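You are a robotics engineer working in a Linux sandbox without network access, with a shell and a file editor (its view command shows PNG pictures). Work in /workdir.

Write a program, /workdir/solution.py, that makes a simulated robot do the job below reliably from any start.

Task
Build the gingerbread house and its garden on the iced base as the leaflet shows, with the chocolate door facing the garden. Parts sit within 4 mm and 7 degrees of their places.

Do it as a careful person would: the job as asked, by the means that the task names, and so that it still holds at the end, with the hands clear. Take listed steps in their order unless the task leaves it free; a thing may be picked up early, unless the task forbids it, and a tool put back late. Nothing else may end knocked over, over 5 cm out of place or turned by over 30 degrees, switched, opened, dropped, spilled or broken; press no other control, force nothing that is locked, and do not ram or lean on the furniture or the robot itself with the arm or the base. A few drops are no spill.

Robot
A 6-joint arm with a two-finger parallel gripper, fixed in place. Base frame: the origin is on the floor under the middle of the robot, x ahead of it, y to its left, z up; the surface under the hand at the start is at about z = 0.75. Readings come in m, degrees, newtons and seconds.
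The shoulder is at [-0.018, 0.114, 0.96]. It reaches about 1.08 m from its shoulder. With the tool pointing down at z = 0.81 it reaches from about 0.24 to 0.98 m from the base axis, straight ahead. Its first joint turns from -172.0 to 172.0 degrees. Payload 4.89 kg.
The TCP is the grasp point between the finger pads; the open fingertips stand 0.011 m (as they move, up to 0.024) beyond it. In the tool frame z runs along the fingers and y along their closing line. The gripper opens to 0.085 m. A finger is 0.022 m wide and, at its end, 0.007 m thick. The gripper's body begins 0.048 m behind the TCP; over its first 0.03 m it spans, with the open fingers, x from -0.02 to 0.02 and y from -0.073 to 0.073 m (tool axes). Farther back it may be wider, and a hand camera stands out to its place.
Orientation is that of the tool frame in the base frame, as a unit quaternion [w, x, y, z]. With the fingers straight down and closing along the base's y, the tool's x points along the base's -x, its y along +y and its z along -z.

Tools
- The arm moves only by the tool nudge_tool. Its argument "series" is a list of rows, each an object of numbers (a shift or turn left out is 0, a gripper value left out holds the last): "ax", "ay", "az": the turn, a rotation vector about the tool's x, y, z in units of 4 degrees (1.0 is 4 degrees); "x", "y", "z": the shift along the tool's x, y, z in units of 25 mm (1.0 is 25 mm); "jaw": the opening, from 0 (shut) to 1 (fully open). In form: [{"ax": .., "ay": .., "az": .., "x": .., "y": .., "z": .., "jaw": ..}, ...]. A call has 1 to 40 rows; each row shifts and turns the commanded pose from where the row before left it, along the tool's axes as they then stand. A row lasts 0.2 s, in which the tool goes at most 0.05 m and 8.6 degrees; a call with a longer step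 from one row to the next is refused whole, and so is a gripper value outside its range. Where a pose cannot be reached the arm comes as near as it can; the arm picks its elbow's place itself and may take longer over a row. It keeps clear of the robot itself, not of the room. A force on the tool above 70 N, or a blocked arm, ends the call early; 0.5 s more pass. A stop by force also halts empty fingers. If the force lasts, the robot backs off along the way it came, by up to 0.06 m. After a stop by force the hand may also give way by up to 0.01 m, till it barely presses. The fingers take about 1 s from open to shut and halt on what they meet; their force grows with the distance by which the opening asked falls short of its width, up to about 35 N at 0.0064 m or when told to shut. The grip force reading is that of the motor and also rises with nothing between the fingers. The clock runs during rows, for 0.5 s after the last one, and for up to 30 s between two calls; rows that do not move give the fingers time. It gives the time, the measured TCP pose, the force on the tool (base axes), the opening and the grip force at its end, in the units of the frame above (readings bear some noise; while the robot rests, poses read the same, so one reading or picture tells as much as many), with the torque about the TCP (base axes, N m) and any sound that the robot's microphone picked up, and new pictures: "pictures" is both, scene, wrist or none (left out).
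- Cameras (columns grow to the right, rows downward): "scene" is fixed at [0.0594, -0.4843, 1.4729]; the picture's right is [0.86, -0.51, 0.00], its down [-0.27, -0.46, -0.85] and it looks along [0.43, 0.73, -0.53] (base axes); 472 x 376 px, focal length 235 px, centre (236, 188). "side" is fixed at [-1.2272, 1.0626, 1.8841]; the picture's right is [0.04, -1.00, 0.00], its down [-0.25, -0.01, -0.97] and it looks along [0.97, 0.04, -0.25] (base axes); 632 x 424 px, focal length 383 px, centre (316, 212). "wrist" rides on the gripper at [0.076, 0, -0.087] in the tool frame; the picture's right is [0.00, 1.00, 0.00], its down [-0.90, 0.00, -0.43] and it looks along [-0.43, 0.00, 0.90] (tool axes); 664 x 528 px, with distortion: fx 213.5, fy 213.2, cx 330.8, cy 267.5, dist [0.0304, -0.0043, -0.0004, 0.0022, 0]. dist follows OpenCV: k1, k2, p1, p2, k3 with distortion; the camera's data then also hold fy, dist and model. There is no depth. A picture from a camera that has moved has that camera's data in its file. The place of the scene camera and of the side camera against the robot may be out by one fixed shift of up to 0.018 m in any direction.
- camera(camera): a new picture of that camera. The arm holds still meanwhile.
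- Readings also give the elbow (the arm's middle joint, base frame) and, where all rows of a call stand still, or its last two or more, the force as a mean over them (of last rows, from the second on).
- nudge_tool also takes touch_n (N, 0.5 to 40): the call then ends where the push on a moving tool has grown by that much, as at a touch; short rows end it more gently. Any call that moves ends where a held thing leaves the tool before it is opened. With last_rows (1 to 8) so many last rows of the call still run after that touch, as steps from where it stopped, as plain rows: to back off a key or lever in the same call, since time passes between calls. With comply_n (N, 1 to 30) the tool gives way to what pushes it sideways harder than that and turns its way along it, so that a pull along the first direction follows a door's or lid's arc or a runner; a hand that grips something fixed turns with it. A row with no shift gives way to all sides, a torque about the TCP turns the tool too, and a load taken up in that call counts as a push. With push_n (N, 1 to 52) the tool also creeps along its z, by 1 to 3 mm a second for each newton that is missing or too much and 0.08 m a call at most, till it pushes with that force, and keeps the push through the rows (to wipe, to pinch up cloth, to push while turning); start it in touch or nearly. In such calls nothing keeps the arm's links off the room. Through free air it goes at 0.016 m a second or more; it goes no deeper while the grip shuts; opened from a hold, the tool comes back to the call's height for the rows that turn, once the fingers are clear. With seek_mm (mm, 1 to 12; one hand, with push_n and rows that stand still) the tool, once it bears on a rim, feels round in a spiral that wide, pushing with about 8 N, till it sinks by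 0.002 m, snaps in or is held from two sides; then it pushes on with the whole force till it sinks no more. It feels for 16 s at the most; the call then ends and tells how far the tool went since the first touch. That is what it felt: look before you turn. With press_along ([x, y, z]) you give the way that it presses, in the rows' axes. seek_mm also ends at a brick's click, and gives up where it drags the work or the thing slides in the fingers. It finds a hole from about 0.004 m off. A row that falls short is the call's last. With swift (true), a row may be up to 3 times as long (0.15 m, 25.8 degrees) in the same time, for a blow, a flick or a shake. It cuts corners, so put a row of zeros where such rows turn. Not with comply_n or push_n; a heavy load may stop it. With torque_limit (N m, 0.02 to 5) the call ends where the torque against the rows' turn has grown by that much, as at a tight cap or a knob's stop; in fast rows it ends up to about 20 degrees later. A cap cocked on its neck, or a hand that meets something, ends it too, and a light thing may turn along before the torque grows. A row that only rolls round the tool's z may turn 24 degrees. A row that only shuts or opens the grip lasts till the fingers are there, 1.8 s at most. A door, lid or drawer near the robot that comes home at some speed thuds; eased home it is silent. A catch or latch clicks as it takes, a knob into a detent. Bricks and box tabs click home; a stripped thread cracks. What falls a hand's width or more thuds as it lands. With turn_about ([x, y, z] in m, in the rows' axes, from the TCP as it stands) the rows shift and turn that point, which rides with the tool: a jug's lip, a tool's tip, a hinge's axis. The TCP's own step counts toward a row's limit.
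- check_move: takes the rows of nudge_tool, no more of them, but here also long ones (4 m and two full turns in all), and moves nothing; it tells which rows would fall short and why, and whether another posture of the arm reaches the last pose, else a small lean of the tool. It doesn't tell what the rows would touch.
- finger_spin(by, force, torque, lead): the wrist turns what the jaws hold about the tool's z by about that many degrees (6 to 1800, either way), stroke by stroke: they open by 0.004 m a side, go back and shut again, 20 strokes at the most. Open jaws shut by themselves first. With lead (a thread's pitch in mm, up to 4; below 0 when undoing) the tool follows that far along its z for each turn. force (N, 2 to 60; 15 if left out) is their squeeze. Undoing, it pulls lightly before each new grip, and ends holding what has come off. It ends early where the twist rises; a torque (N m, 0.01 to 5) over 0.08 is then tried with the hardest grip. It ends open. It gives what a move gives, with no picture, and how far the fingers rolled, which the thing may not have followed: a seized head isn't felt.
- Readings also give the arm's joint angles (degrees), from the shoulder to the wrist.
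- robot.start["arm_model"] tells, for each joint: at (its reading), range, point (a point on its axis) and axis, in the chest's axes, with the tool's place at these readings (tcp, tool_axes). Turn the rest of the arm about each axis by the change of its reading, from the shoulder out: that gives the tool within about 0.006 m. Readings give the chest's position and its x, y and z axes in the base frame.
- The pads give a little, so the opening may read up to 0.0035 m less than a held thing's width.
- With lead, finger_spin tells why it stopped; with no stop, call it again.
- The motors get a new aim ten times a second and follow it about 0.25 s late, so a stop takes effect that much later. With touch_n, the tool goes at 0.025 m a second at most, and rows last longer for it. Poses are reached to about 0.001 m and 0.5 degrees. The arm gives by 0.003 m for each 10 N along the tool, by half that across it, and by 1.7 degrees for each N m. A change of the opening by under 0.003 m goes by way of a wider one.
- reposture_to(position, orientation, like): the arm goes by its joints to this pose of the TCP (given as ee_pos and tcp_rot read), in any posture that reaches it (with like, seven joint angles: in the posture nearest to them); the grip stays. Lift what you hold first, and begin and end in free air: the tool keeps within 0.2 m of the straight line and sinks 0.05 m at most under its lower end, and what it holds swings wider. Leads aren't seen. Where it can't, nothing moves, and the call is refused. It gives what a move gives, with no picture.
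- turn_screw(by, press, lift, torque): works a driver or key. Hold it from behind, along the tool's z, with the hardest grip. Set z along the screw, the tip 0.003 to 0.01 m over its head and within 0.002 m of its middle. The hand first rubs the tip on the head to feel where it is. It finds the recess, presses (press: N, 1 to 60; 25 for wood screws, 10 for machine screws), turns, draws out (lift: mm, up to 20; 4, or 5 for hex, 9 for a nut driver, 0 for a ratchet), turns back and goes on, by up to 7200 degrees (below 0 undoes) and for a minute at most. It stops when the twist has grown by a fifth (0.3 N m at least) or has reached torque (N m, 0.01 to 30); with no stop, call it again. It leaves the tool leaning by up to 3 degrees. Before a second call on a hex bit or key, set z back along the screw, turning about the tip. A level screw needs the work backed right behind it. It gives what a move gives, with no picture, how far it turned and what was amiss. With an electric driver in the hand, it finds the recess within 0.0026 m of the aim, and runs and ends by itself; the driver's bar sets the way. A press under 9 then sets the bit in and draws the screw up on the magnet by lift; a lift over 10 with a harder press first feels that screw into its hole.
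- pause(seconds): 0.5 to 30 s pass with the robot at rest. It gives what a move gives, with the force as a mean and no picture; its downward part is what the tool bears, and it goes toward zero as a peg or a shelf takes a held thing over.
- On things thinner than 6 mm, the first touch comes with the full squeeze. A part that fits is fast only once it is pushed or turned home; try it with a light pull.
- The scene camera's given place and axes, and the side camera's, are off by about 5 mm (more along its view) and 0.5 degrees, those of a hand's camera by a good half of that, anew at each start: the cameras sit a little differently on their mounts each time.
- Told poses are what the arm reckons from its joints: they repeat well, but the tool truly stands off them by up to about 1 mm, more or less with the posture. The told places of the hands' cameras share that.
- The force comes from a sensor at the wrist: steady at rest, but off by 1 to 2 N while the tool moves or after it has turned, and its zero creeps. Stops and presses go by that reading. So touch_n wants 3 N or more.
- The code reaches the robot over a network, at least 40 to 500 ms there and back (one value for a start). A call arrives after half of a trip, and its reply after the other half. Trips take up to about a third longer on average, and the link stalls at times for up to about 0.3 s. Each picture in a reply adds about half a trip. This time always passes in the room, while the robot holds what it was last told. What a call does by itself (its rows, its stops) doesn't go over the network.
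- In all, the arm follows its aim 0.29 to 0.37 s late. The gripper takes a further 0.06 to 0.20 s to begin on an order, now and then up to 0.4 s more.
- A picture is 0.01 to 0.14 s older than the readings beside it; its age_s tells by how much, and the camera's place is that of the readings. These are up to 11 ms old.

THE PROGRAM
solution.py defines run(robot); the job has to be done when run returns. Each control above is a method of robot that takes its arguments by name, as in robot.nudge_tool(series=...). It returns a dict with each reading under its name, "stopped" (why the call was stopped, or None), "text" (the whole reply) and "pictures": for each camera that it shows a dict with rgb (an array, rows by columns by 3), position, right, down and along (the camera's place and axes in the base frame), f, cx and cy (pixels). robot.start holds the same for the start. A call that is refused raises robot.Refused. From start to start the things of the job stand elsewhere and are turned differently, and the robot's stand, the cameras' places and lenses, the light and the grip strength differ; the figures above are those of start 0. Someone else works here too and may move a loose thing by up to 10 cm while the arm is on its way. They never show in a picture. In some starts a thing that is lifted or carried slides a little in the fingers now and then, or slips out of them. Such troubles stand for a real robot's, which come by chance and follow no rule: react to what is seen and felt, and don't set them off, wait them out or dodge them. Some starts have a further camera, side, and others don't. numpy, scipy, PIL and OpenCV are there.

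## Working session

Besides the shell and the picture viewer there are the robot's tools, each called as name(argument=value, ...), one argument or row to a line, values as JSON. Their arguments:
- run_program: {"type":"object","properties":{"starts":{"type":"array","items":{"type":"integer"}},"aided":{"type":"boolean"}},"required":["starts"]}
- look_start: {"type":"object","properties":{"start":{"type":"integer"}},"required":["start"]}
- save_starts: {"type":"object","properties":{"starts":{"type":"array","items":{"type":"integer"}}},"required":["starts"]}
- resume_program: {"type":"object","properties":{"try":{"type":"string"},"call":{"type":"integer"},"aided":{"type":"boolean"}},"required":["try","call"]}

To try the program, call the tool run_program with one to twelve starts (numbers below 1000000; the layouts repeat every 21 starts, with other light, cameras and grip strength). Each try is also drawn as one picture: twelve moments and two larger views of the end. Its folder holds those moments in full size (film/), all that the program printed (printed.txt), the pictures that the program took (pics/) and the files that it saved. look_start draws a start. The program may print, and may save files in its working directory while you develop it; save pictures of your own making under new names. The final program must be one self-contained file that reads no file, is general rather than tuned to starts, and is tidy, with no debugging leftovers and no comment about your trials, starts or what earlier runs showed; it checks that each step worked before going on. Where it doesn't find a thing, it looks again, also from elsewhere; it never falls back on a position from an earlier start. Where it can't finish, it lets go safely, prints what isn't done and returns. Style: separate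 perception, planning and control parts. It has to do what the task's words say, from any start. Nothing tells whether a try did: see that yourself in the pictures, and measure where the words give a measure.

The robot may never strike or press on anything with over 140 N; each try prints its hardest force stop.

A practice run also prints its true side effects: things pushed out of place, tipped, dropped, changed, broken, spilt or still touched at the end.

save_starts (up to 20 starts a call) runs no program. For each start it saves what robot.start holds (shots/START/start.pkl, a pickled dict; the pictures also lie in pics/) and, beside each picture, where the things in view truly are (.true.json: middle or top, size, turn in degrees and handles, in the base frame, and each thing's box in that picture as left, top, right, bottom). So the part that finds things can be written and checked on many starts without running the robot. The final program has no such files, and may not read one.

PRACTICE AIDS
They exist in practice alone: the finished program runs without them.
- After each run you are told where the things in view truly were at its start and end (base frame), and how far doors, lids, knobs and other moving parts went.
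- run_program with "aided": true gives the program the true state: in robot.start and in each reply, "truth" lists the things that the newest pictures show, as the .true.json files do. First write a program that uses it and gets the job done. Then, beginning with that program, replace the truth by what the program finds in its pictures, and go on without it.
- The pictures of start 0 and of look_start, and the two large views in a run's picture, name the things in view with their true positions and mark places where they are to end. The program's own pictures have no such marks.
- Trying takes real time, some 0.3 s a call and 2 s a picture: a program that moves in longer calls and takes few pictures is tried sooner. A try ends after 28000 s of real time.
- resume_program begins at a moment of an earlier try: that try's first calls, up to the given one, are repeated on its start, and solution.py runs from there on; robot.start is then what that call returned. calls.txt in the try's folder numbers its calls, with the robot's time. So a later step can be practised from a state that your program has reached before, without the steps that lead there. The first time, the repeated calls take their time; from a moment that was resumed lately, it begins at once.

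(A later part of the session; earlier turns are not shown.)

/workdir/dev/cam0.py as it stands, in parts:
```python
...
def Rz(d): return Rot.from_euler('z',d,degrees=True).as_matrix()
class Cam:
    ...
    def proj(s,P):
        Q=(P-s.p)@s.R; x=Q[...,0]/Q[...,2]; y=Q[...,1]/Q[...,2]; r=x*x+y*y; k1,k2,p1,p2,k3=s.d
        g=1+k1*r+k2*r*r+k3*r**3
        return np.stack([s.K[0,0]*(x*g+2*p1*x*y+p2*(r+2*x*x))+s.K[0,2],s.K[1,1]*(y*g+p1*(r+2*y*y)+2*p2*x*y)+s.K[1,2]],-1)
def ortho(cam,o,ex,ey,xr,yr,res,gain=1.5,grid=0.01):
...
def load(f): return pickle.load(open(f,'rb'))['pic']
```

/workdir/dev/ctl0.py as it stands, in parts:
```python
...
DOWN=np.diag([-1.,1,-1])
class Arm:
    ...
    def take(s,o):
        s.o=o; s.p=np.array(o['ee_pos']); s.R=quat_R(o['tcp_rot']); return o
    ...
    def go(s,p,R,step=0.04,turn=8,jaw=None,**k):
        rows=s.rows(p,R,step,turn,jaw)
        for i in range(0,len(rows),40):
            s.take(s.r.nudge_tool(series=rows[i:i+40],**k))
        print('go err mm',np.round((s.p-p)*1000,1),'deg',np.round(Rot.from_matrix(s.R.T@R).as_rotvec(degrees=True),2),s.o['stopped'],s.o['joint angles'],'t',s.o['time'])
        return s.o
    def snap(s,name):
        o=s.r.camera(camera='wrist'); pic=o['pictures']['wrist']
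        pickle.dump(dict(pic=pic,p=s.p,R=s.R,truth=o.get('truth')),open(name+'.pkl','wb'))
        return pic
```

View /tmp/a.png

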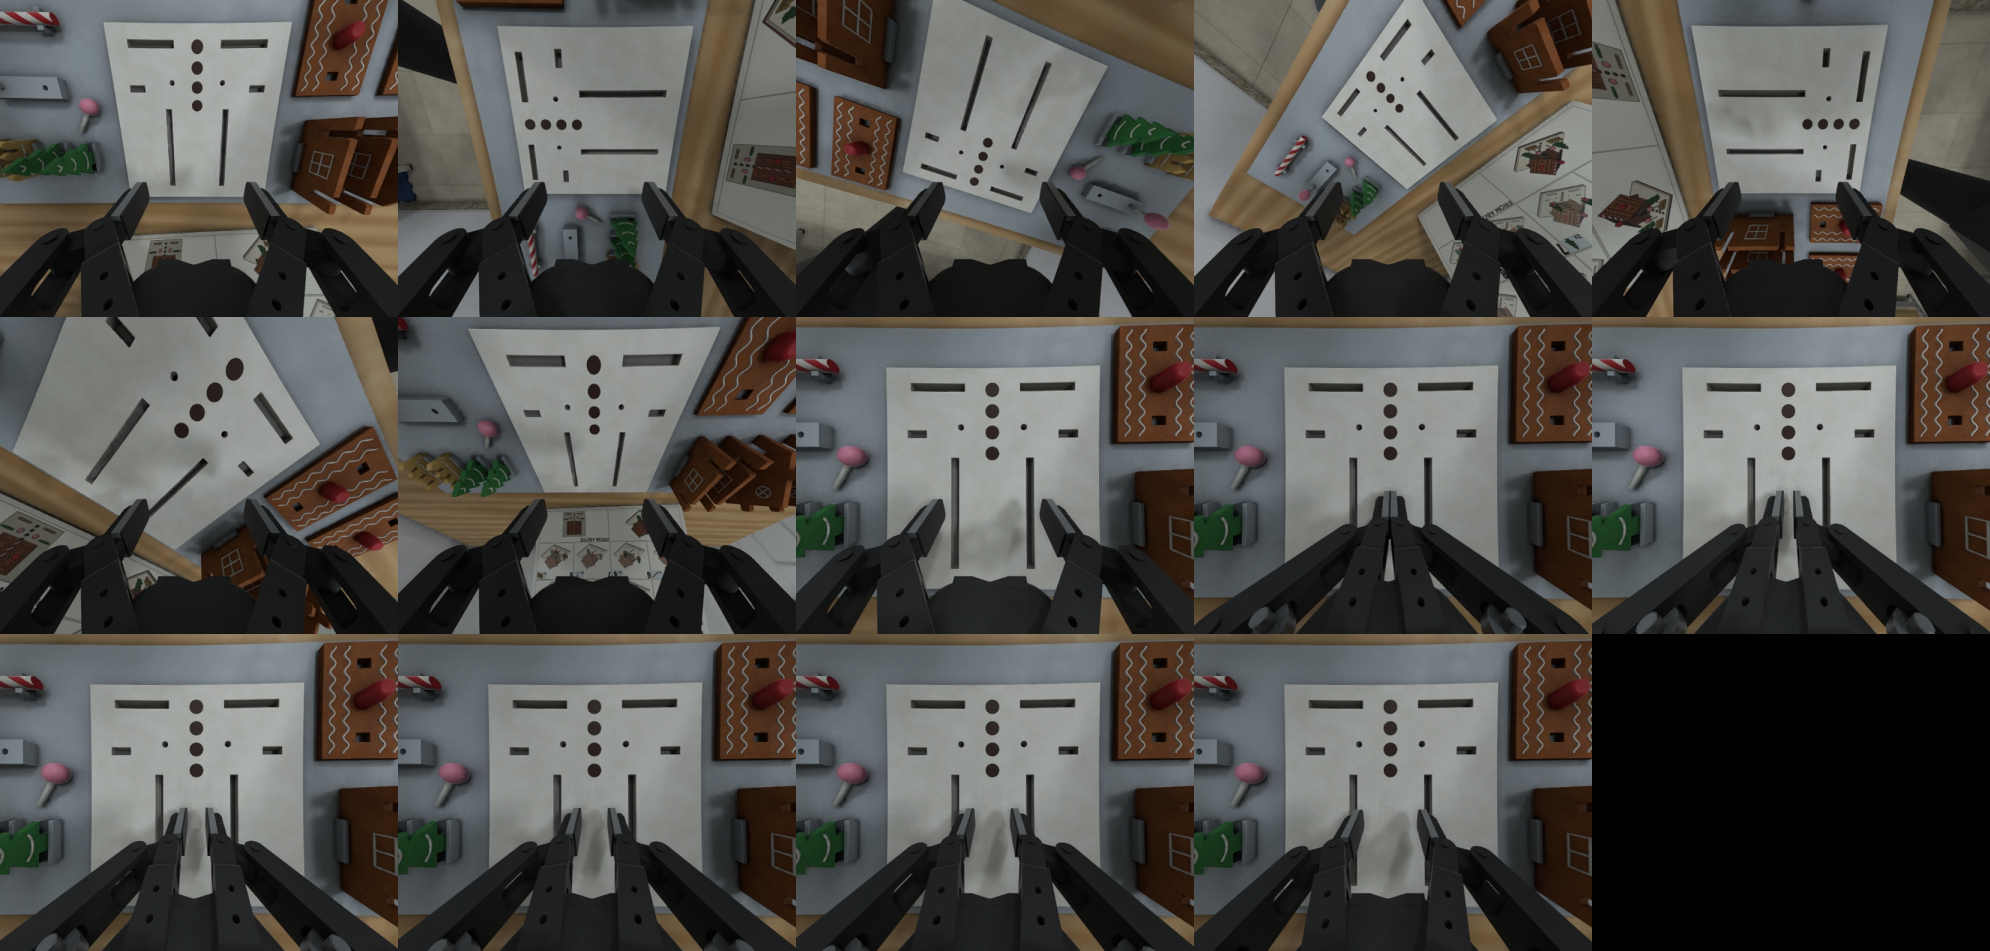

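```bash
cd /workdir/dev; cat > fitbase.py <<'E'
from cam0 import *
from scipy.optimize import least_squares
from scipy.ndimage import map_coordinates, gaussian_filter
import glob
def rect(cx,cy,w,h,inside_dark=True,step=0.004):
    P=[];N=[]
    for ax,sg in((0,1),(0,-1),(1,1),(1,-1)):
        L=(h,w)[ax]; n=NS[(round(cx*1e3/5),round(cy*1e3/5),ax)] if 0 else max(2,int(round(L/step/2))*2)
        t=np.linspace(-.5,.5,n)*(L-0.005)
        p=np.zeros((n,3)); p[:,ax]=sg*(w,h)[ax]/2; p[:,1-ax]=t; nn=np.zeros((n,3)); nn[:,ax]=sg*(1 if inside_dark else -1)
        P.append(p+[cx,cy,0]);N.append(nn)
    return np.vstack(P),np.vstack(N)
def circ(cx,cy,d,n,z=0):
    a=np.arange(n)*2*np.pi/n; N=np.stack([np.cos(a),np.sin(a),0*a],1); return N*d/2+[cx,cy,z],N
m0=np.array([43,40,9.2,127, 86,-50.5,21.5,9.2, 36,-58.5,7.3, 62,-103.5,61.5,9.2, -28.4,24.2,16,0.3, 0,0])
def model(m):
    m=m/1000; d=(m-m0/1000); b=m0/1000; parts=[]
    def R(cx,cy,w,h,cx1,cy1,w1,h1,dark=True):
        P,N=rect(cx,cy,w,h,dark); P=(P-[cx,cy,0])*[w1/w,h1/h,1]+[cx1,cy1,0]; return P,N
    parts.append(R(0,0,.24,.25,0,0,.24+m[19],.25+m[19],False))
    for s in(-1,1):
        parts.append(R(s*b[0],b[1],b[2],b[3],s*m[0],m[1],m[2],m[3])); parts.append(R(s*b[4],b[5],b[6],b[7],s*m[4],m[5],m[6],m[7]))
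        parts.append(circ(s*m[8],m[9],m[10],10)); parts.append(R(s*b[11],b[12],b[13],b[14],s*m[11],m[12],m[13],m[14]))
    for k in range(4): parts.append(circ(0,m[15]-k*m[16],m[17],16,m[18]))
    return np.vstack([p[0] for p in parts]),np.vstack([p[1] for p in parts])
def edges(cam,P,N,rng):
    g=cam.pic['rgb'].astype(np.float32).mean(2)
    uv=cam.proj(P); T=np.cross(N,[0,0,1]); t=cam.proj(P+T*1e-4)-uv; t/=np.linalg.norm(t,axis=1)[:,None]
    n=np.stack([-t[:,1],t[:,0]],1); n*=np.sign(((cam.proj(P+N*1e-4)-uv)*n).sum(1))[:,None]
    s=np.arange(-rng-2,rng+2.01,0.25); pr=0
    for k in(-1,0,1):
        q=uv[:,None]+n[:,None]*s[None,:,None]+k*t[:,None]; pr=pr+map_coordinates(g,[q[...,1],q[...,0]],order=3,mode='nearest')/3
    d=gaussian_filter(pr,(0,2),order=(0,1))*4; d2=d.copy(); d2[:,:8]=0; d2[:,-8:]=0; i=d2.argmax(1).clip(1,len(s)-2); r=np.arange(len(i))
    a,b,c=d[r,i-1],d[r,i],d[r,i+1]; off=s[i]+0.25*np.clip(0.5*(a-c)/(a-2*b+c-1e-9),-1,1)
    ok=(b>8)&(uv[:,0]>4)&(uv[:,0]<660)&(uv[:,1]>4)&(uv[:,1]<524)&(b>=a)&(b>=c)&(pr[r,np.minimum(i+8,len(s)-1)]>100)
    ok&=~((uv[:,1]>295)&(np.abs(uv[:,0]-328)>70))&(uv[:,1]<420)
    return uv+n*off[:,None],n,ok
B=Rz(-45); c=np.array([0.569,0.223,0.776])
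def fit_view(pic,m=m0,corr=None):
    P,N=model(m); P=P@B.T+c; N=N@B.T; corr=np.array([0,0,0.005,0,0,0.]) if corr is None else corr
    for rng in(6,4,2,1.5,1.5):
        q,n,ok=edges(Cam(pic,corr),P,N,rng)
        f=lambda x:((Cam(pic,x).proj(P)-q)*n).sum(1)[ok]
        r=least_squares(f,corr,loss='cauchy',f_scale=rng/4,x_scale=1e-3); corr=r.x
    return corr,q,n,ok,np.median(np.abs(r.fun))
if __name__=='__main__':
    fs=sorted(glob.glob('../runs/005_start0/c?.pkl'))+['../runs/003_start0/base.pkl','../runs/003_start0/top.pkl']
    pics=[load(f) for f in fs]; m=m0.copy(); cs=[None]*len(fs)
    for it in range(2):
        V=[fit_view(p,m,k) for p,k in zip(pics,cs)]
        def f(x):
            P,N=model(x[:len(m0)]); P=P@B.T+c
            return np.concatenate([((Cam(p,x[len(m0)+6*i:][:6]/1000).proj(P)-v[1])*v[2]).sum(1)[v[3]] for i,(p,v) in enumerate(zip(pics,V))]+[x[19:21]*100])
        r=least_squares(f,np.concatenate([m]+[v[0]*1000 for v in V]),loss='cauchy',f_scale=0.3); m=r.x[:len(m0)]; cs=r.x[len(m0):].reshape(-1,6)/1000
        print(np.round(m,2),np.median(np.abs(r.fun)))
    for f_,k,v in zip(fs,cs,V): print(f_[-10:],np.round(k[:3]*1000,2),np.round(np.degrees(k[3:]),2),v[3].sum(),round(v[4],3))
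E
python3 fitbase.py
```

```text
[  43.09   40.11    9.01  126.61   86.2   -50.13   21.6     8.99   36.15
  -58.17    6.76   62.17 -103.2    61.56    9.12  -27.98   24.04   15.65
    0.78   -0.      0.  ] 0.08409194770433526
[  43.09   40.11    9.01  126.62   86.2   -50.13   21.6     8.99   36.15
  -58.18    6.76   62.17 -103.2    61.56    9.12  -27.99   24.04   15.65
    0.79   -0.      0.  ] 0.08369784587939846
rt0/c0.pkl [3.64 2.83 7.16] [ 0.15 -0.01  0.03] 528 0.08
rt0/c1.pkl [4.26 0.35 6.54] [ 0.19 -0.04  0.04] 524 0.087
rt0/c2.pkl [ 2.12 -0.4   6.32] [ 0.11 -0.06  0.02] 524 0.076
rt0/c3.pkl [4.65 2.07 6.89] [0.17 0.01 0.05] 558 0.07
rt0/c4.pkl [0.85 2.15 6.96] [ 0.07 -0.01  0.05] 524 0.096
rt0/c5.pkl [2.06 2.94 7.6 ] [ 0.09 -0.05  0.01] 435 0.092
rt0/c6.pkl [3.51 2.23 7.95] [0.05 0.04 0.07] 568 0.092
rt0/c7.pkl [3.44 2.51 6.69] [ 0.04 -0.01  0.05] 449 0.081
0/base.pkl [3.54 3.03 7.01] [0.18 0.   0.04] 489 0.081
t0/top.pkl [4.42 3.66 6.91] [ 0.2  -0.08  0.03] 527 0.1
```

```bash
cd /workdir; cat dev/ctl0.py > solution.py; cat >> solution.py <<'E'
def run(robot):
    a=Arm(robot)
    B=Rz(-45); c=np.array([0.569,0.223,0])
    R=B@Rz(90)@DOWN
    p=c+B@np.array([0,0.03,0.85])
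    a.go(p,R); k=[0]
    def n(tag,rows,**kw):
        a.take(robot.nudge_tool(series=rows,**kw)); a.snap('s%02d_%s'%(k[0],tag)); k[0]+=1
    n('zero',[{'x':0}])
    for i in range(7): n('y+.2',[{'y':0.2/25}])
    for i in range(4): n('y-.3',[{'y':-0.3/25}])
    for i in range(4): n('ax+.15',[{'ax':0.15/4}])
    n('ax-.6',[{'ax':-0.6/4}])
    for i in range(2):
        n('z+20',[{'z':0.2}]*4); n('z-20',[{'z':-0.2}]*4)
    n('y+40',[{'y':1.6}]); n('zero',[{'x':0}]); n('y-40',[{'y':-1.6}]); n('zero',[{'x':0}])
E
```

```text
(no output)
```

run_program(
  starts=[0],
)

```text
start 0: the program ran to its end; ended at 46 s after 51 calls; force stops 0; side effects: none; picture: runs/006_start0/film.png
truly, at the start (base frame, m): gingerbread wall middle [0.481, 0.389, 0.794], turned -135.0 degrees; door gable middle [0.413, 0.457, 0.808], turned -135.0 degrees; roof panel middle [0.354, 0.283, 0.772], turned 135.0 degrees; biscuit tree middle [0.735, 0.134, 0.799], turned -135.0 degrees; biscuit fence middle [0.803, 0.067, 0.78], turned -135.0 degrees; cake pop middle [0.686, 0.091, 0.766], turned -84.0 degrees; gingerbread wall middle [0.449, 0.421, 0.794], turned -135.0 degrees; plain gable middle [0.378, 0.491, 0.808], turned -135.0 degrees; roof panel middle [0.265, 0.371, 0.772], turned 135.0 degrees; biscuit tree middle [0.767, 0.103, 0.799], turned -135.0 degrees; biscuit fence middle [0.834, 0.035, 0.78], turned -135.0 degrees; cake pop middle [0.732, -0.011, 0.791], turned 135.0 degrees; candy stick middle [0.654, -0.046, 0.77], turned 45.0 degrees; iced base middle [0.569, 0.223, 0.767], turned -45.0 degrees; gingerbread leaflet middle [0.763, 0.476, 0.883], turned -41.0 degrees; grey pastry board middle [0.555, 0.209, 0.761], turned -45.0 degrees
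truly, at the end (base frame, m): gingerbread wall middle [0.481, 0.389, 0.794], turned -135.0 degrees; door gable middle [0.413, 0.457, 0.808], turned -135.0 degrees; roof panel middle [0.354, 0.283, 0.772], turned 135.0 degrees; biscuit tree middle [0.735, 0.134, 0.799], turned -135.0 degrees; biscuit fence middle [0.803, 0.067, 0.78], turned -135.0 degrees; cake pop middle [0.686, 0.091, 0.766], turned -84.0 degrees; gingerbread wall middle [0.449, 0.421, 0.794], turned -135.0 degrees; plain gable middle [0.378, 0.491, 0.808], turned -135.0 degrees; roof panel middle [0.265, 0.371, 0.772], turned 135.0 degrees; biscuit tree middle [0.767, 0.103, 0.799], turned -135.0 degrees; biscuit fence middle [0.834, 0.035, 0.78], turned -135.0 degrees; cake pop middle [0.732, -0.011, 0.791], turned 135.0 degrees; candy stick middle [0.654, -0.046, 0.77], turned 45.0 degrees; iced base middle [0.569, 0.223, 0.767], turned -45.0 degrees; grey pastry board middle [0.555, 0.209, 0.761], turned -45.0 degrees; gingerbread leaflet middle [0.763, 0.476, 0.883], turned -41.0 degrees
go err mm [-0.6 -0.5 -0.5] deg [ 0.04 -0.11 -0.23] None [11.5, 23.9, 0.0, 107.1, 130.9, 90.0, -33.3] t 2.6
```

```bash
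cd /workdir/dev; python3 - <<'E'
from fitbase import *
m=np.array([43.09,40.11,9.01,126.62,86.2,-50.13,21.6,8.99,36.15,-58.18,6.76,62.17,-103.2,61.56,9.12,-27.99,24.04,15.65,0.79,0,0])
R=B@Rz(90)@np.diag([-1.,1,-1]); R0=None
for f in sorted(glob.glob('../runs/006_start0/s*.pkl')):
    d=pickle.load(open(f,'rb')); pic=d['pic']; k=fit_view(pic,m,np.array([3.5e-3,2.5e-3,7e-3,0,0,0]))[0]; C=Cam(pic,k); C0=Cam(pic)
    if R0 is None: R0=C.R; R00=C0.R; h=C.R.T@(d['p']-C.p); h0=C0.R.T@(d['p']-C0.p); p0=d['p']; Rr=d['R']
    np.set_printoptions(precision=2,suppress=True,floatmode='fixed',sign=' ')
    g=lambda M:R.T@Rot.from_matrix(M).as_rotvec(degrees=True)
    print(f[19:-4].ljust(11),'vis',R.T@(C.p+C.R@h-p0)*1e3,g(C.R@R0.T),'camtold',R.T@(C0.p+C0.R@h0-p0)*1e3,g(C0.R@R00.T),'read',R.T@(d['p']-p0)*1e3,g(d['R']@Rr.T))
E
```

```text
s00_zero    vis [ 0.00 -0.00  0.00] [ 0.00  0.00  0.00] camtold [ 0.00 -0.00  0.00] [ 0.00  0.00  0.00] read [ 0.00  0.00  0.00] [ 0.00  0.00  0.00]
s01_y+.2    vis [ 0.02 -0.00  0.01] [ 0.00 -0.00  0.00] camtold [ 0.00 -0.00  0.00] [ 0.00  0.00  0.00] read [ 0.00  0.00  0.00] [ 0.00  0.00  0.00]
s02_y+.2    vis [ 0.02  0.01  0.01] [ 0.00 -0.00 -0.00] camtold [ 0.00 -0.00  0.00] [ 0.00  0.00  0.00] read [ 0.00  0.00  0.00] [ 0.00  0.00  0.00]
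s03_y+.2    vis [ 0.01  0.00  0.01] [-0.00 -0.00 -0.00] camtold [ 0.00 -0.00  0.00] [ 0.00  0.00  0.00] read [ 0.00  0.00  0.00] [ 0.00  0.00  0.00]
s04_y+.2    vis [ 0.02  0.00  0.01] [ 0.01 -0.00 -0.00] camtold [ 0.00 -0.00  0.00] [ 0.00  0.00  0.00] read [ 0.07  0.07  0.00] [ 0.00  0.00  0.00]
s05_y+.2    vis [ 0.02  0.01  0.01] [ 0.00 -0.00  0.00] camtold [ 0.00 -0.00  0.00] [ 0.00  0.00  0.00] read [ 0.00  0.00  0.00] [ 0.00  0.00  0.00]
s06_y+.2    vis [ 0.28  0.98 -0.03] [-0.00 -0.02 -0.01] camtold [ 0.08  1.22  0.01] [-0.01  0.01 -0.01] read [ 0.21  1.06  0.00] [ 0.00  0.00  0.00]
s07_y+.2    vis [ 0.28  0.96 -0.02] [-0.00 -0.02 -0.01] camtold [ 0.15  1.14  0.01] [-0.01  0.01  0.00] read [ 0.21  1.06  0.00] [ 0.00  0.00  0.00]
s08_y-.3    vis [ 0.28  0.97 -0.02] [-0.00 -0.02 -0.01] camtold [ 0.15  1.14  0.01] [-0.01  0.01  0.00] read [ 0.21  1.06  0.00] [ 0.00  0.00  0.00]
s09_y-.3    vis [ 0.28  0.97 -0.02] [-0.00 -0.02 -0.01] camtold [ 0.15  1.14  0.01] [-0.01  0.01  0.00] read [ 0.21  1.06  0.00] [ 0.00  0.00  0.00]
s10_y-.3    vis [ 0.01 -0.01  0.01] [ 0.00 -0.00 -0.00] camtold [-0.21  0.21 -0.10] [-0.02  0.00  0.02] read [-0.28  0.00 -0.20] [ 0.00  0.00  0.00]
s11_y-.3    vis [ 0.01  0.01  0.01] [-0.00 -0.00 -0.00] camtold [-0.21  0.21 -0.10] [-0.01  0.00  0.02] read [-0.28  0.00 -0.20] [ 0.00  0.00  0.00]
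s12_ax+.15  vis [ 0.01 -0.00  0.00] [ 0.00 -0.00 -0.01] camtold [-0.21  0.21 -0.10] [-0.01  0.00  0.02] read [-0.28  0.00 -0.20] [ 0.00  0.00  0.00]
s13_ax+.15  vis [ 0.01 -0.00  0.00] [ 0.00  0.00 -0.01] camtold [-0.21  0.21 -0.10] [-0.01  0.00  0.02] read [-0.28  0.00 -0.20] [ 0.00  0.00  0.00]
s14_ax+.15  vis [ 0.05  0.10  0.03] [ 0.49 -0.11 -0.00] camtold [ 0.05  0.34 -0.05] [ 0.48 -0.11 -0.00] read [-0.07  0.07 -0.10] [ 0.56 -0.14 -0.00]
s15_ax+.15  vis [ 0.03  0.10  0.01] [ 0.49 -0.11 -0.01] camtold [ 0.04  0.34 -0.05] [ 0.47 -0.11 -0.00] read [-0.21  0.07 -0.20] [ 0.56 -0.14 -0.00]
s16_ax-.6   vis [ 0.00  0.00 -0.01] [-0.00 -0.00 -0.00] camtold [-0.01  0.28  0.09] [-0.01 -0.01  0.02] read [-0.35  0.07 -0.30] [ 0.00  0.00  0.00]
s17_z+20    vis [-0.06 -0.14 20.27] [ 0.00  0.03 -0.00] camtold [-0.15  0.00 20.09] [-0.01 -0.01  0.01] read [-0.28 -0.14 19.80] [ 0.00  0.00  0.00]
s18_z-20    vis [ 0.18  0.06  0.03] [-0.00 -0.02 -0.01] camtold [ 0.06  0.36  0.29] [-0.00 -0.01 -0.00] read [ 0.07 -0.21  0.20] [ 0.11  0.04 -0.00]
s19_z+20    vis [ 0.09 -0.03 19.91] [-0.01  0.04  0.00] camtold [-0.09  0.22 19.88] [-0.00 -0.01 -0.00] read [  0.00   0.00  19.70] [ 0.00  0.00  0.00]
s20_z-20    vis [ 0.26  0.22  0.17] [-0.01 -0.02 -0.01] camtold [ 0.24  0.51  0.22] [-0.01  0.02 -0.00] read [-0.07  0.07 -0.10] [ 0.11  0.04 -0.00]
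s21_y+40    vis [-0.31 40.37 -0.09] [ 0.03  0.01 -0.04] camtold [-0.34 40.57 -0.09] [-0.00  0.01 -0.04] read [-0.14 39.74 -0.20] [ 0.26 -0.02 -0.00]
s22_zero    vis [-0.30 40.15 -0.03] [ 0.00  0.01 -0.03] camtold [-0.41 40.38 -0.09] [-0.02  0.01 -0.03] read [-0.42 39.74 -0.10] [ 0.00  0.00  0.00]
s23_y-40    vis [-0.18  0.21 -0.05] [-0.01  0.02 -0.01] camtold [-0.20  0.41  0.01] [-0.03  0.01 -0.01] read [-0.49  0.21 -0.50] [-0.11 -0.04  0.00]
s24_zero    vis [-0.22  0.33 -0.11] [ 0.00  0.01 -0.01] camtold [-0.20  0.52  0.01] [-0.01  0.01 -0.01] read [-0.35  0.35 -0.40] [ 0.00  0.00  0.00]
```

```bash
cd /workdir/dev; python3 - <<'E'
from cam0 import *
B=Rz(-45); c=np.array([0.569,0.223,0.])+B@[0.001,-0.0015,0]
k=np.array([2.6e-3,1.3e-3,7e-3,*np.radians([0.12,-0.02,0.04])]); Z=np.array([0,0,1.])
r='../runs/004_start0/'
def face(f,x,w=0.075,h=0.11,gain=2.2): return ortho(Cam(load(r+f+'.pkl'),k),c+B@[x,0.055,0.758],B[:,1],Z,(-w,w),(-0.008,h),0.00017,gain)
a=face('wall',-0.176); b=face('gab_b',-0.329); t=face('tree',0.176,0.04)
ro=ortho(Cam(load(r+'roof1.pkl'),k),c+B@[-0.195,-0.11,0.766],B[:,1],B[:,0],(-0.075,0.075),(-0.059,0.059),0.00017,1.6)
H=min(x.shape[0] for x in(a,b,t,ro))
top=np.hstack([a[:H],b[:H]]); bot=np.hstack([t[:H],ro[:H]]); bot=np.pad(bot,((0,0),(0,top.shape[1]-bot.shape[1]),(0,0)))
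cv2.imwrite('/tmp/a.png',np.vstack([top,bot]))
E
```

```text
(no output)
```

View /tmp/a.png

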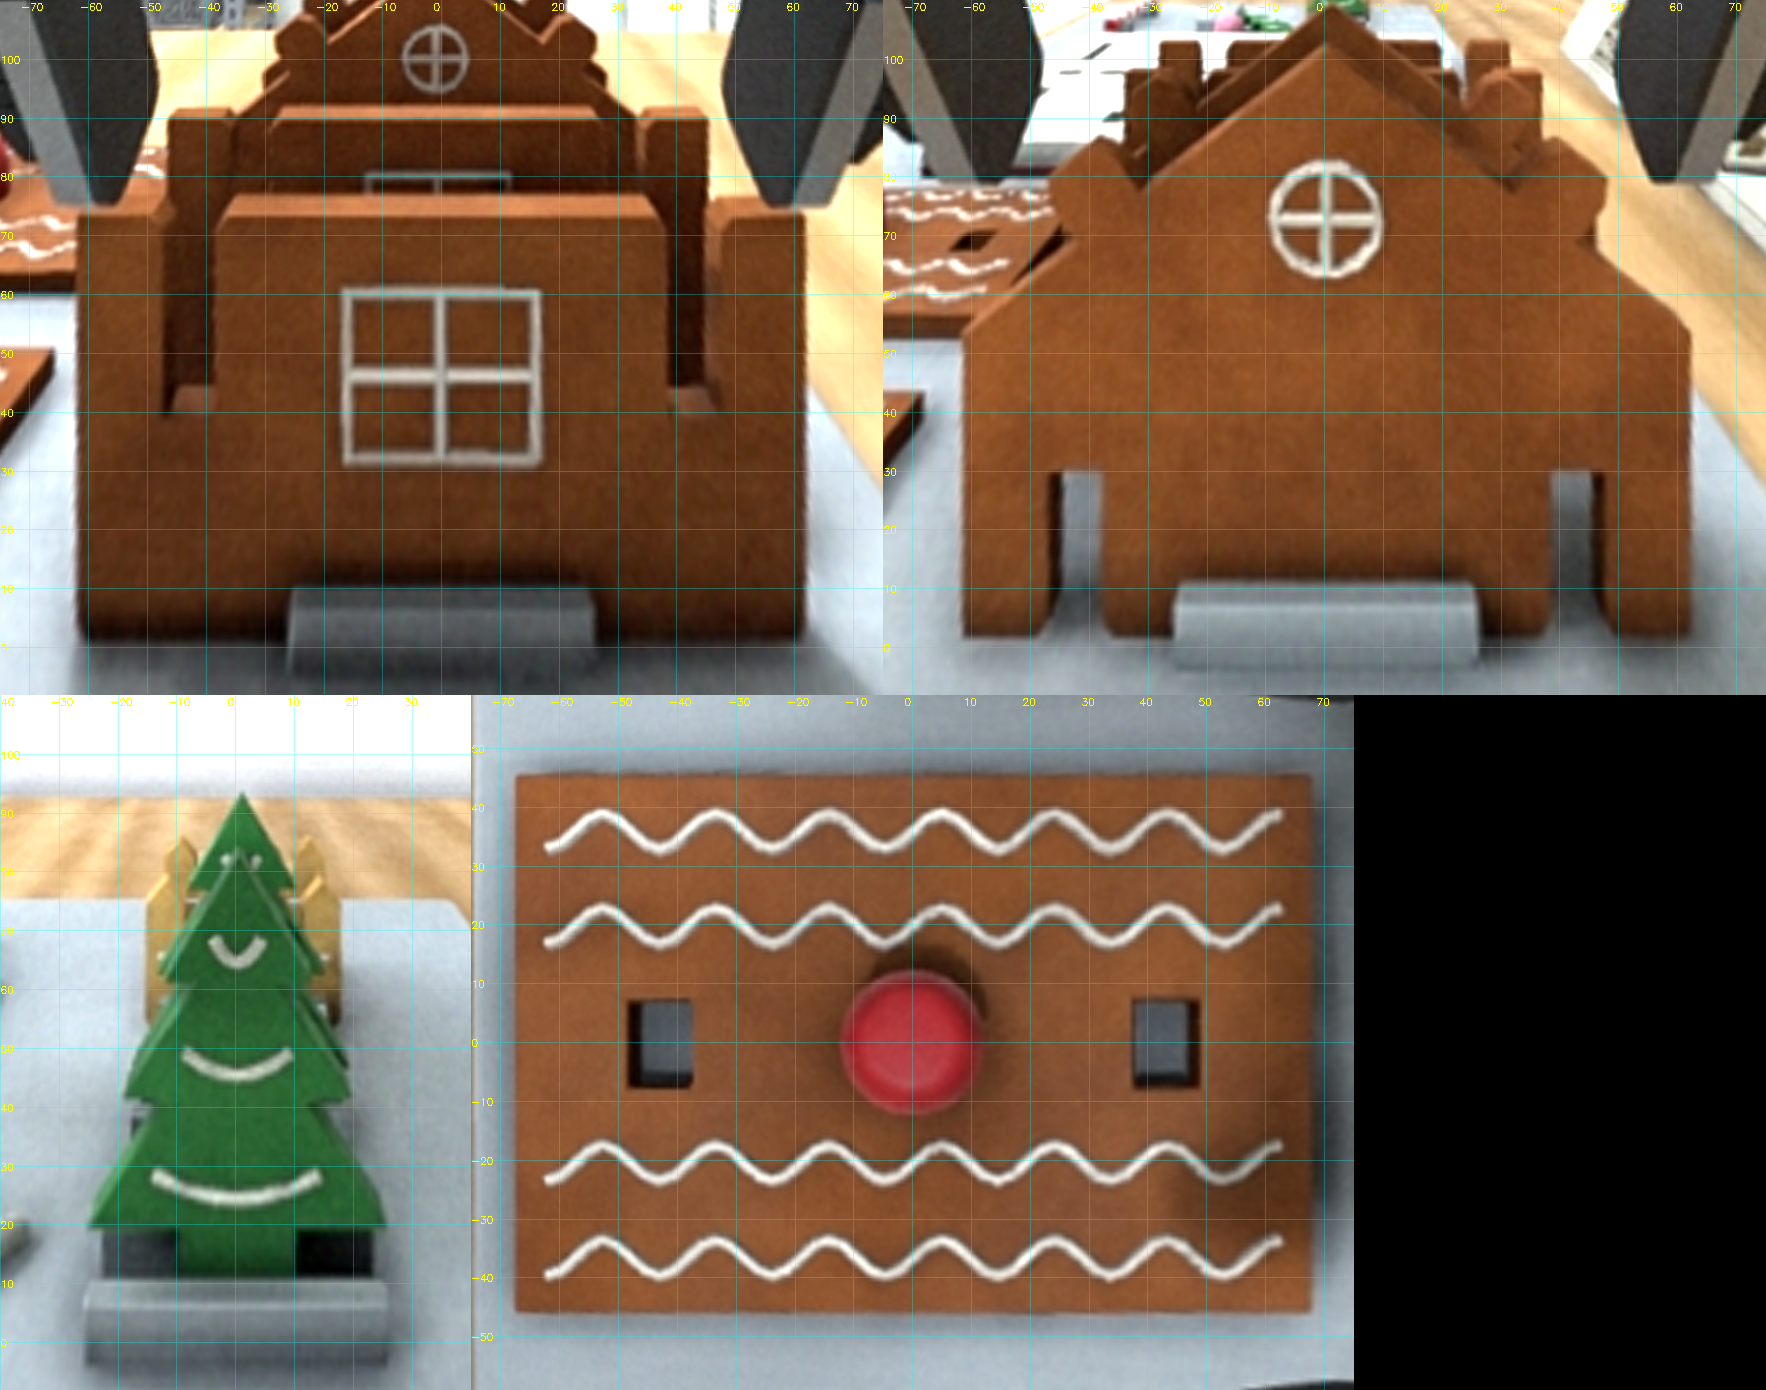

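```bash
mkdir -p /workdir/src; cd /workdir/src; cat > 10_geometry.py <<'E'
"""Builds the gingerbread house and its garden on the iced base.

Parts: geometry, kit model, perception, planning, control, job.
Poses are 4x4 matrices, lengths are metres and angles degrees.  The kit frame has its origin in the
middle of the iced top, z up, and the garden on its -y side.
"""
import itertools

import cv2
import numpy as np
from scipy.ndimage import gaussian_filter1d
from scipy.optimize import least_squares
from scipy.spatial.transform import Rotation

MM = 0.001


# ======================================================================================== geometry

def shift(x=0.0, y=0.0, z=0.0):
    T = np.eye(4)
    T[:3, 3] = x, y, z
    return T


def turn(x=0.0, y=0.0, z=0.0):
    """The pose that turns by this rotation vector."""
    T = np.eye(4)
    T[:3, :3] = cv2.Rodrigues(np.radians([x, y, z]))[0]
    return T


def step(v):
    """The pose for six numbers: a shift in millimetres and a rotation vector."""
    return shift(*np.multiply(v[:3], MM)) @ turn(*v[3:])


def rotvec(T):
    return Rotation.from_matrix(T[:3, :3]).as_rotvec(degrees=True)


def inv(T):
    return np.linalg.inv(T)


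def apply(T, points):
    return np.asarray(points) @ T[:3, :3].T + T[:3, 3]


def unit(v):
    return v / (np.linalg.norm(v, axis=-1, keepdims=True) + 1e-12)


def wrap(angle, around=0.0):
    return (angle - around + 180.0) % 360.0 - 180.0 + around


def bearing(v):
    return float(np.degrees(np.arctan2(v[1], v[0])))


def swing(a, b):
    """The shortest turn that takes direction a to direction b."""
    axis = np.cross(a, b)
    return turn(*unit(axis) * np.degrees(np.arctan2(np.linalg.norm(axis), np.dot(a, b))))


def angle_between(a, b):
    return float(np.degrees(np.arccos(np.clip(np.dot(unit(a), unit(b)), -1, 1))))


def cross2(a, b):
    return a[..., 0] * b[..., 1] - a[..., 1] * b[..., 0]


class Prism:
    """An outline (x, z) drawn out from y = near to y = far, all in millimetres, set at `frame`."""

    def __init__(self, outline, near, far, frame=np.eye(4)):
        corners = np.array(outline, float) * MM
        if cross2(corners, np.roll(corners, -1, 0)).sum() < 0:
            corners = corners[::-1]
        self.corners, self.sides = corners, np.roll(corners, -1, 0) - corners
        self.near, self.far = sorted((near * MM, far * MM))
        self.frame, self.into = frame, inv(frame)

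    def covers(self, q):
        """Whether the points (x, z) lie within the outline."""
        a, d = self.corners - q[:, None], self.sides
        straddles = (a[..., 1] > 0) != (a[..., 1] + d[:, 1] > 0)
        return (straddles & (cross2(a, d) * d[:, 1] > 0)).sum(1) % 2 == 1

    def blocks(self, points, eye):
        """Whether the prism lies between each point and the eye."""
        p = apply(self.into, points)
        d = apply(self.into, eye) - p
        t = (np.array([self.near, self.far]) - p[:, 1:2]) / (d[:, 1:2] + 1e-12)
        t0, t1 = np.maximum(t.min(1), 0), np.minimum(t.max(1), 1)
        start, way = (p + t0[:, None] * d)[:, ::2], ((t1 - t0)[:, None] * d)[:, None, ::2]
        a = self.corners - start[:, None]
        det = cross2(way, self.sides) + 1e-18
        s, u = cross2(a, self.sides) / det, cross2(a, way) / det
        return (t1 > t0) & (((s > 0) & (s < 1) & (u >= 0) & (u < 1)).any(1) | self.covers(start))

    def distance(self, points):
        """How far the points are from the prism (0 inside)."""
        p = apply(self.into, points)
        a = p[:, None, ::2] - self.corners
        t = np.clip((a * self.sides).sum(2) / (self.sides ** 2).sum(1), 0, 1)
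        flat = np.linalg.norm(a - t[..., None] * self.sides, axis=2).min(1) * ~self.covers(p[:, ::2])
        return np.hypot(flat, np.maximum(0, np.maximum(self.near - p[:, 1], p[:, 1] - self.far)))

    def edges(self, spacing=3 * MM):
        """Samples on the sharp edges: points, directions and outward normals."""
        lift = lambda q, y: np.array([q[0], y, q[1]])
        normals = unit(self.sides[:, ::-1] * [1, -1])
        lines = []
        for i, (a, side, n) in enumerate(zip(self.corners, self.sides, normals)):
            lines.append((lift(a, self.near), lift(a + side, self.near), lift(n, -1)))
            lines.append((lift(a, self.far), lift(a + side, self.far), lift(n, 1)))
            if cross2(normals[i - 1], n) > 0.4:
                lines.append((lift(a, self.near), lift(a, self.far), lift(n + normals[i - 1], 0)))
        rows = []
        for a, b, n in lines:
            count = int(np.linalg.norm(b - a) / spacing + 0.6)
            rows += [(a + (b - a) * (k + 1) / (count + 1), unit(b - a), unit(n)) for k in range(count)]
        points, along, out = np.array(rows).transpose(1, 0, 2)
        return apply(self.frame, points), along @ self.frame[:3, :3].T, out @ self.frame[:3, :3].T


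LYING = turn(x=90) @ np.diag([1.0, 1.0, -1.0, 1.0])   # frame of a prism with outline (x, y), drawn along z
SIDEWAYS = np.eye(4)[[1, 0, 2, 3]]                    # frame of a prism with outline (y, z), drawn along x


def mirrored(half):
    return list(half) + [(-x, z) for x, z in reversed(half) if x]


def oblong(x, y, width, length):
    return [(x + i * width / 2, y + j * length / 2) for i, j in ((-1, -1), (1, -1), (1, 1), (-1, 1))]


def ring(x, y, diameter, count=16):
    angles = np.arange(count) * 2 * np.pi / count
    return [(x + diameter / 2 * np.cos(a), y + diameter / 2 * np.sin(a)) for a in angles]


def block(x, y, width, length, bottom, top):
    return Prism(oblong(x, y, width, length), bottom, top, LYING)

E
python3 - <<'E'
exec(open('/workdir/src/10_geometry.py').read())
print(LYING.round(2)); print(apply(LYING,[1,2,3]))
E
```

```text
[[ 1.  0.  0.  0.]
 [ 0.  0.  1.  0.]
 [ 0.  1. -0.  0.]
 [ 0.  0.  0.  1.]]
[1. 3. 2.]
```

```bash
cd /workdir/dev; python3 - <<'E'
from cam0 import *
import glob
np.set_printoptions(precision=2,suppress=True,floatmode='fixed',sign=' ')
def m(pic,p,R):
    C=Cam(pic); return np.r_[R.T@(C.p-p)*1000, Rot.from_matrix(R.T@C.R@Rz(-90)).as_rotvec(degrees=True)]
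for i in range(0,20,2):
    s=pickle.load(open(f'../shots/{i}/start.pkl','rb')); q=s['tcp_rot']; w=s['pictures']['wrist']
    print(i,m(w,np.array(s['ee_pos']),Rot.from_quat(q[1:]+q[:1]).as_matrix()),w['f'],w['fy'],w['cx'],w['cy'],list(w['dist']),w['rgb'].mean((0,1)))
A=np.array([m(d['pic'],d['p'],d['R']) for d in [pickle.load(open(f,'rb')) for f in glob.glob('../runs/00[345]_start0/*.pkl')]])
print(A.mean(0),A.std(0))
import json
for i in range(20):
    th={}
    for f in glob.glob(f'../shots/{i}/pics/*.true.json'):
        for o in json.load(open(f))['things']: th[o['name']]=o
    print(i,[(th[n]['yaw'],th[n]['foot_top_z'][0]) for n in('door gable','plain gable','roof panel','candy stick')],np.array(th['door gable']['centre'])*1000-np.array(th['plain gable']['centre'])*1000,th['candy stick']['centre'])
E
```

```text
0 [ 76.80  -1.40 -87.10   0.07 -25.47   0.05] 213.5 213.2 330.8 267.5 [np.float64(0.0304), np.float64(-0.0043), np.float64(-0.0004), np.float64(0.0022), np.float64(0.0)] [ 98.95  91.84  80.52]
2 [ 76.70  -1.30 -87.20   0.01 -25.48  -0.13] 213.5 213.2 330.8 267.5 [np.float64(0.0304), np.float64(-0.0043), np.float64(-0.0004), np.float64(0.0022), np.float64(0.0)] [ 103.31   94.35   83.30]
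4 [ 77.07  -1.50 -87.15  -0.03 -25.49   0.14] 213.5 213.2 330.8 267.5 [np.float64(0.0304), np.float64(-0.0043), np.float64(-0.0004), np.float64(0.0022), np.float64(0.0)] [ 114.78  103.65   90.78]
6 [ 75.20   1.10 -87.40   0.03 -25.48  -0.07] 213.5 213.2 330.8 267.5 [np.float64(0.0304), np.float64(-0.0043), np.float64(-0.0004), np.float64(0.0022), np.float64(0.0)] [ 107.80   99.16   93.28]
8 [ 77.40  -0.80 -87.00  -0.04 -25.54   0.06] 213.5 213.2 330.8 267.5 [np.float64(0.0304), np.float64(-0.0043), np.float64(-0.0004), np.float64(0.0022), np.float64(0.0)] [ 113.50  104.06   85.50]
10 [ 75.00  -0.65 -87.10   0.12 -25.47  -0.03] 213.5 213.2 330.8 267.5 [np.float64(0.0304), np.float64(-0.0043), np.float64(-0.0004), np.float64(0.0022), np.float64(0.0)] [ 98.39  94.54  88.62]
12 [ 77.80  -0.80 -87.20   0.02 -25.46  -0.05] 213.5 213.2 330.8 267.5 [np.float64(0.0304), np.float64(-0.0043), np.float64(-0.0004), np.float64(0.0022), np.float64(0.0)] [ 147.14  129.21  110.51]
14 [ 76.70  -1.00 -86.90  -0.01 -25.51   0.07] 213.5 213.2 330.8 267.5 [np.float64(0.0304), np.float64(-0.0043), np.float64(-0.0004), np.float64(0.0022), np.float64(0.0)] [ 101.57   88.96   72.77]
16 [ 77.70   0.60 -87.10  -0.04 -25.50  -0.06] 213.5 213.2 330.8 267.5 [np.float64(0.0304), np.float64(-0.0043), np.float64(-0.0004), np.float64(0.0022), np.float64(0.0)] [ 100.86   92.14   74.37]
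18 [ 77.70  -1.10 -87.40  -0.02 -25.53   0.04] 213.5 213.2 330.8 267.5 [np.float64(0.0304), np.float64(-0.0043), np.float64(-0.0004), np.float64(0.0022), np.float64(0.0)] [ 112.97  112.05  109.58]
[ 77.05  -0.49 -87.18   0.06 -25.45   0.06] [ 0.74  0.62  0.54  0.08  0.09  0.07]
0 [(-135.0, 0.758), (-135.0, 0.758), (135.0, 0.758), (45.0, 0.764)] [ 35.00 -34.00   0.00] [0.654, -0.046, 0.77]
1 [(-135.0, 0.758), (-135.0, 0.758), (135.0, 0.758), (45.0, 0.764)] [ 34.00 -34.00   0.00] [0.725, 0.095, 0.77]
2 [(-135.0, 0.758), (-135.0, 0.758), (135.0, 0.758), (45.0, 0.764)] [ 34.00 -35.00   0.00] [0.619, -0.011, 0.77]
3 [(-135.0, 0.758), (-135.0, 0.758), (135.0, 0.758), (45.0, 0.764)] [ 35.00 -34.00   0.00] [0.654, 0.095, 0.77]
4 [(-135.0, 0.758), (-135.0, 0.758), (135.0, 0.758), (45.0, 0.764)] [ 35.00 -34.00   0.00] [0.654, 0.095, 0.77]
5 [(-135.0, 0.758), (-135.0, 0.758), (135.0, 0.758), (45.0, 0.764)] [ 35.00 -34.00   0.00] [0.654, 0.095, 0.77]
6 [(-135.0, 0.758), (-135.0, 0.758), (135.0, 0.758), (45.0, 0.764)] [ 35.00 -34.00   0.00] [0.654, 0.025, 0.77]
7 [(-135.0, 0.758), (-135.0, 0.758), (135.0, 0.758), (45.0, 0.764)] [ 34.00 -34.00   0.00] [0.583, -0.046, 0.77]
8 [(-135.0, 0.758), (-135.0, 0.758), (135.0, 0.758), (45.0, 0.764)] [ 35.00 -34.00   0.00] [0.654, -0.046, 0.77]
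9 [(-135.0, 0.758), (-135.0, 0.758), (135.0, 0.758), (45.0, 0.764)] [ 34.00 -34.00   0.00] [0.583, 0.025, 0.77]
10 [(-135.0, 0.758), (-135.0, 0.758), (135.0, 0.758), (45.0, 0.764)] [ 35.00 -34.00   0.00] [0.654, -0.046, 0.77]
11 [(-135.0, 0.758), (-135.0, 0.758), (135.0, 0.758), (45.0, 0.764)] [ 34.00 -34.00   0.00] [0.583, -0.046, 0.77]
12 [(-135.0, 0.758), (-135.0, 0.758), (135.0, 0.758), (45.0, 0.764)] [ 35.00 -35.00   0.00] [0.76, -0.011, 0.77]
13 [(-135.0, 0.758), (-135.0, 0.758), (135.0, 0.758), (45.0, 0.764)] [ 34.00 -35.00   0.00] [0.619, -0.011, 0.77]
14 [(-135.0, 0.758), (-135.0, 0.758), (135.0, 0.758), (45.0, 0.764)] [ 34.00 -35.00   0.00] [0.619, 0.06, 0.77]
15 [(-135.0, 0.758), (-135.0, 0.758), (135.0, 0.758), (45.0, 0.764)] [ 35.00 -34.00   0.00] [0.654, 0.025, 0.77]
16 [(-135.0, 0.758), (-135.0, 0.758), (135.0, 0.758), (45.0, 0.764)] [ 34.00 -35.00   0.00] [0.689, 0.06, 0.77]
17 [(-135.0, 0.758), (-135.0, 0.758), (135.0, 0.758), (45.0, 0.764)] [ 35.00 -35.00   0.00] [0.76, -0.011, 0.77]
18 [(-135.0, 0.758), (-135.0, 0.758), (135.0, 0.758), (45.0, 0.764)] [ 35.00 -34.00   0.00] [0.548, -0.011, 0.77]
19 [(-135.0, 0.758), (-135.0, 0.758), (135.0, 0.758), (45.0, 0.764)] [ 34.00 -34.00   0.00] [0.619, -0.011, 0.77]
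```

```bash
cd /workdir/dev; python3 - <<'E'
from fitbase import *
np.set_printoptions(precision=2,suppress=True,floatmode='fixed',sign=' ')
m=np.array([43.09,40.11,9.01,126.62,86.2,-50.13,21.6,8.99,36.15,-58.18,6.76,62.17,-103.2,61.56,9.12,-27.99,24.04,15.65,0.79,0,0])
fs=sorted(glob.glob('../runs/005_start0/c?.pkl'))+['../runs/003_start0/%s.pkl'%n for n in('base','top','left','right')]+['../runs/006_start0/s00_zero.pkl']
M=np.array([[0,-.9028,-.4301],[1,0,0],[0,-.4301,.9028]])
rows=[]
for f in fs:
    d=pickle.load(open(f,'rb')); k=fit_view(d['pic'],m,np.array([3.5e-3,2.5e-3,7e-3,0,0,0]))[0]; C=Cam(d['pic'],k); C0=Cam(d['pic'])
    Rt=C0.R@M.T; D=C0.p-d['p']-Rt@[.076,0,-.087]
    rows.append((Rt,C0.p,d['p']+Rt@[.076,0,-.087],C.p)); print(f[-10:],d['p'],'D',D*1000,'rot',Rot.from_matrix(C0.R.T@C.R).as_rotvec(degrees=True))
for j,name in((1,'told cam'),(2,'reading')):
    A=np.vstack([np.hstack([r[0],np.eye(3)]) for r in rows]); b=np.concatenate([r[3]-r[j] for r in rows])*1000
    x=np.linalg.lstsq(A,b,rcond=None)[0]; print(name,x,(A@x-b).reshape(-1,3).std(0)); print((A@x-b).reshape(-1,3).T)
for f in sorted(glob.glob('../runs/004_start0/*.pkl')):
    d=pickle.load(open(f,'rb')); C0=Cam(d['pic']); Rt=C0.R@M.T; print(f[-10:],d['p'],Rt[:,2],'D',(C0.p-d['p']-Rt@[.076,0,-.087])*1000)
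E
```

```text
rt0/c0.pkl [ 0.61  0.26  0.89] D [-0.56 -1.64  0.02] rot [ 0.15 -0.01  0.03]
rt0/c1.pkl [ 0.61  0.18  0.89] D [-0.69 -1.26  0.14] rot [ 0.18 -0.04  0.04]
rt0/c2.pkl [ 0.54  0.17  0.89] D [-0.46 -0.98  0.04] rot [ 0.11 -0.06  0.02]
rt0/c3.pkl [ 0.61  0.19  0.96] D [-0.84 -1.94  0.15] rot [ 0.16  0.02  0.05]
rt0/c4.pkl [ 0.53  0.26  0.89] D [-0.47 -1.03  0.48] rot [ 0.08 -0.01  0.05]
rt0/c5.pkl [ 0.53  0.26  0.84] D [-0.70 -1.64  0.30] rot [ 0.10 -0.04  0.02]
rt0/c6.pkl [ 0.56  0.21  0.91] D [-0.59 -1.57  0.44] rot [ 0.05  0.04  0.07]
rt0/c7.pkl [ 0.59  0.24  0.82] D [-0.78 -1.76  0.36] rot [ 0.04 -0.01  0.05]
0/base.pkl [ 0.58  0.24  0.85] D [-0.82 -1.84  0.06] rot [ 0.18  0.00  0.04]
t0/top.pkl [ 0.53  0.19  1.02] D [-0.51 -1.75  0.30] rot [ 0.20 -0.08  0.03]
0/left.pkl [ 0.41  0.41  0.92] D [-0.43 -1.60  0.41] rot [ 0.06 -0.01 -0.01]
/right.pkl [ 0.76  0.06  0.92] D [-0.72 -1.71  0.15] rot [ 0.15  0.04  0.02]
0_zero.pkl [ 0.59  0.24  0.85] D [-0.37 -1.80  0.15] rot [ 0.12  0.01  0.04]
told cam [-4.07  2.63  5.63  0.45  1.85  0.08] [ 0.29  0.35  0.12]
[[ 0.05 -0.01  0.19 -0.31 -0.13 -0.14  0.03  0.14 -0.16  0.06  0.71 -0.61
   0.18]
 [ 0.01  0.02  0.09 -0.16 -0.02 -0.02  0.19  0.40 -0.04 -1.08  0.21  0.38
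   0.02]
 [-0.00  0.03  0.02 -0.20 -0.02  0.08  0.19 -0.05 -0.03 -0.26  0.11  0.06
   0.07]]
reading [-3.93  2.43  5.97 -0.16  0.45  0.63] [ 0.24  0.36  0.17]
[[-0.00 -0.21 -0.07 -0.22  0.01  0.15  0.14  0.26  0.03 -0.07  0.51 -0.52
  -0.02]
 [-0.04 -0.12 -0.06  0.17 -0.38  0.08  0.21  0.42  0.10 -1.03  0.10  0.38
   0.18]
 [ 0.21  0.13  0.21 -0.15 -0.27 -0.02 -0.08 -0.11  0.16 -0.31 -0.05  0.16
   0.13]]
/candy.pkl [ 0.62 -0.01  0.83] [ 0.30 -0.30 -0.91] D [-1.01 -1.64  0.58]
/gab_a.pkl [ 0.41  0.42  0.87] [ 0.30  0.29 -0.91] D [-0.39 -1.47 -0.13]
/gab_b.pkl [ 0.36  0.52  0.86] [ 0.40 -0.40 -0.83] D [-0.55 -1.15  0.16]
ab_top.pkl [ 0.44  0.49  0.91] [-0.07 -0.07 -1.00] D [-0.66 -2.03  0.27]
rt0/l0.pkl [ 0.66  0.54  0.99] [ 0.41  0.48 -0.78] D [-0.40 -1.62 -0.23]
rt0/l1.pkl [ 0.74  0.47  0.99] [ 0.42  0.48 -0.77] D [-0.26 -1.64 -0.18]
rt0/l2.pkl [ 0.81  0.41  0.99] [ 0.42  0.48 -0.77] D [-0.73 -1.77  0.20]
rt0/m0.pkl [ 0.78  0.38  0.90] [ 0.42  0.47 -0.77] D [-0.25 -1.62 -0.13]
rt0/m1.pkl [ 0.71  0.44  0.90] [ 0.41  0.48 -0.77] D [-0.37 -1.31 -0.17]
rt0/m2.pkl [ 0.63  0.51  0.90] [ 0.41  0.48 -0.77] D [-0.75 -1.62  0.22]
/roof1.pkl [ 0.39  0.32  0.82] [-0.19 -0.19 -0.96] D [-0.65 -1.57 -0.05]
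/roof2.pkl [ 0.34  0.27  0.83] [ 0.32  0.32 -0.89] D [-0.43 -1.25  0.02]
t0/top.pkl [ 0.53  0.19  0.94] [-0.19 -0.18 -0.96] D [-0.66 -1.44  0.13]
0/tree.pkl [ 0.72  0.15  0.85] [ 0.40 -0.40 -0.82] D [-0.50 -1.24  0.11]
rt0/up.pkl [ 0.34  0.54  0.96] [-0.01 -0.00 -1.00] D [-0.96 -1.21  0.07]
0/wall.pkl [ 0.50  0.37  0.86] [-0.35  0.34 -0.87] D [-0.73 -1.60 -0.30]
```

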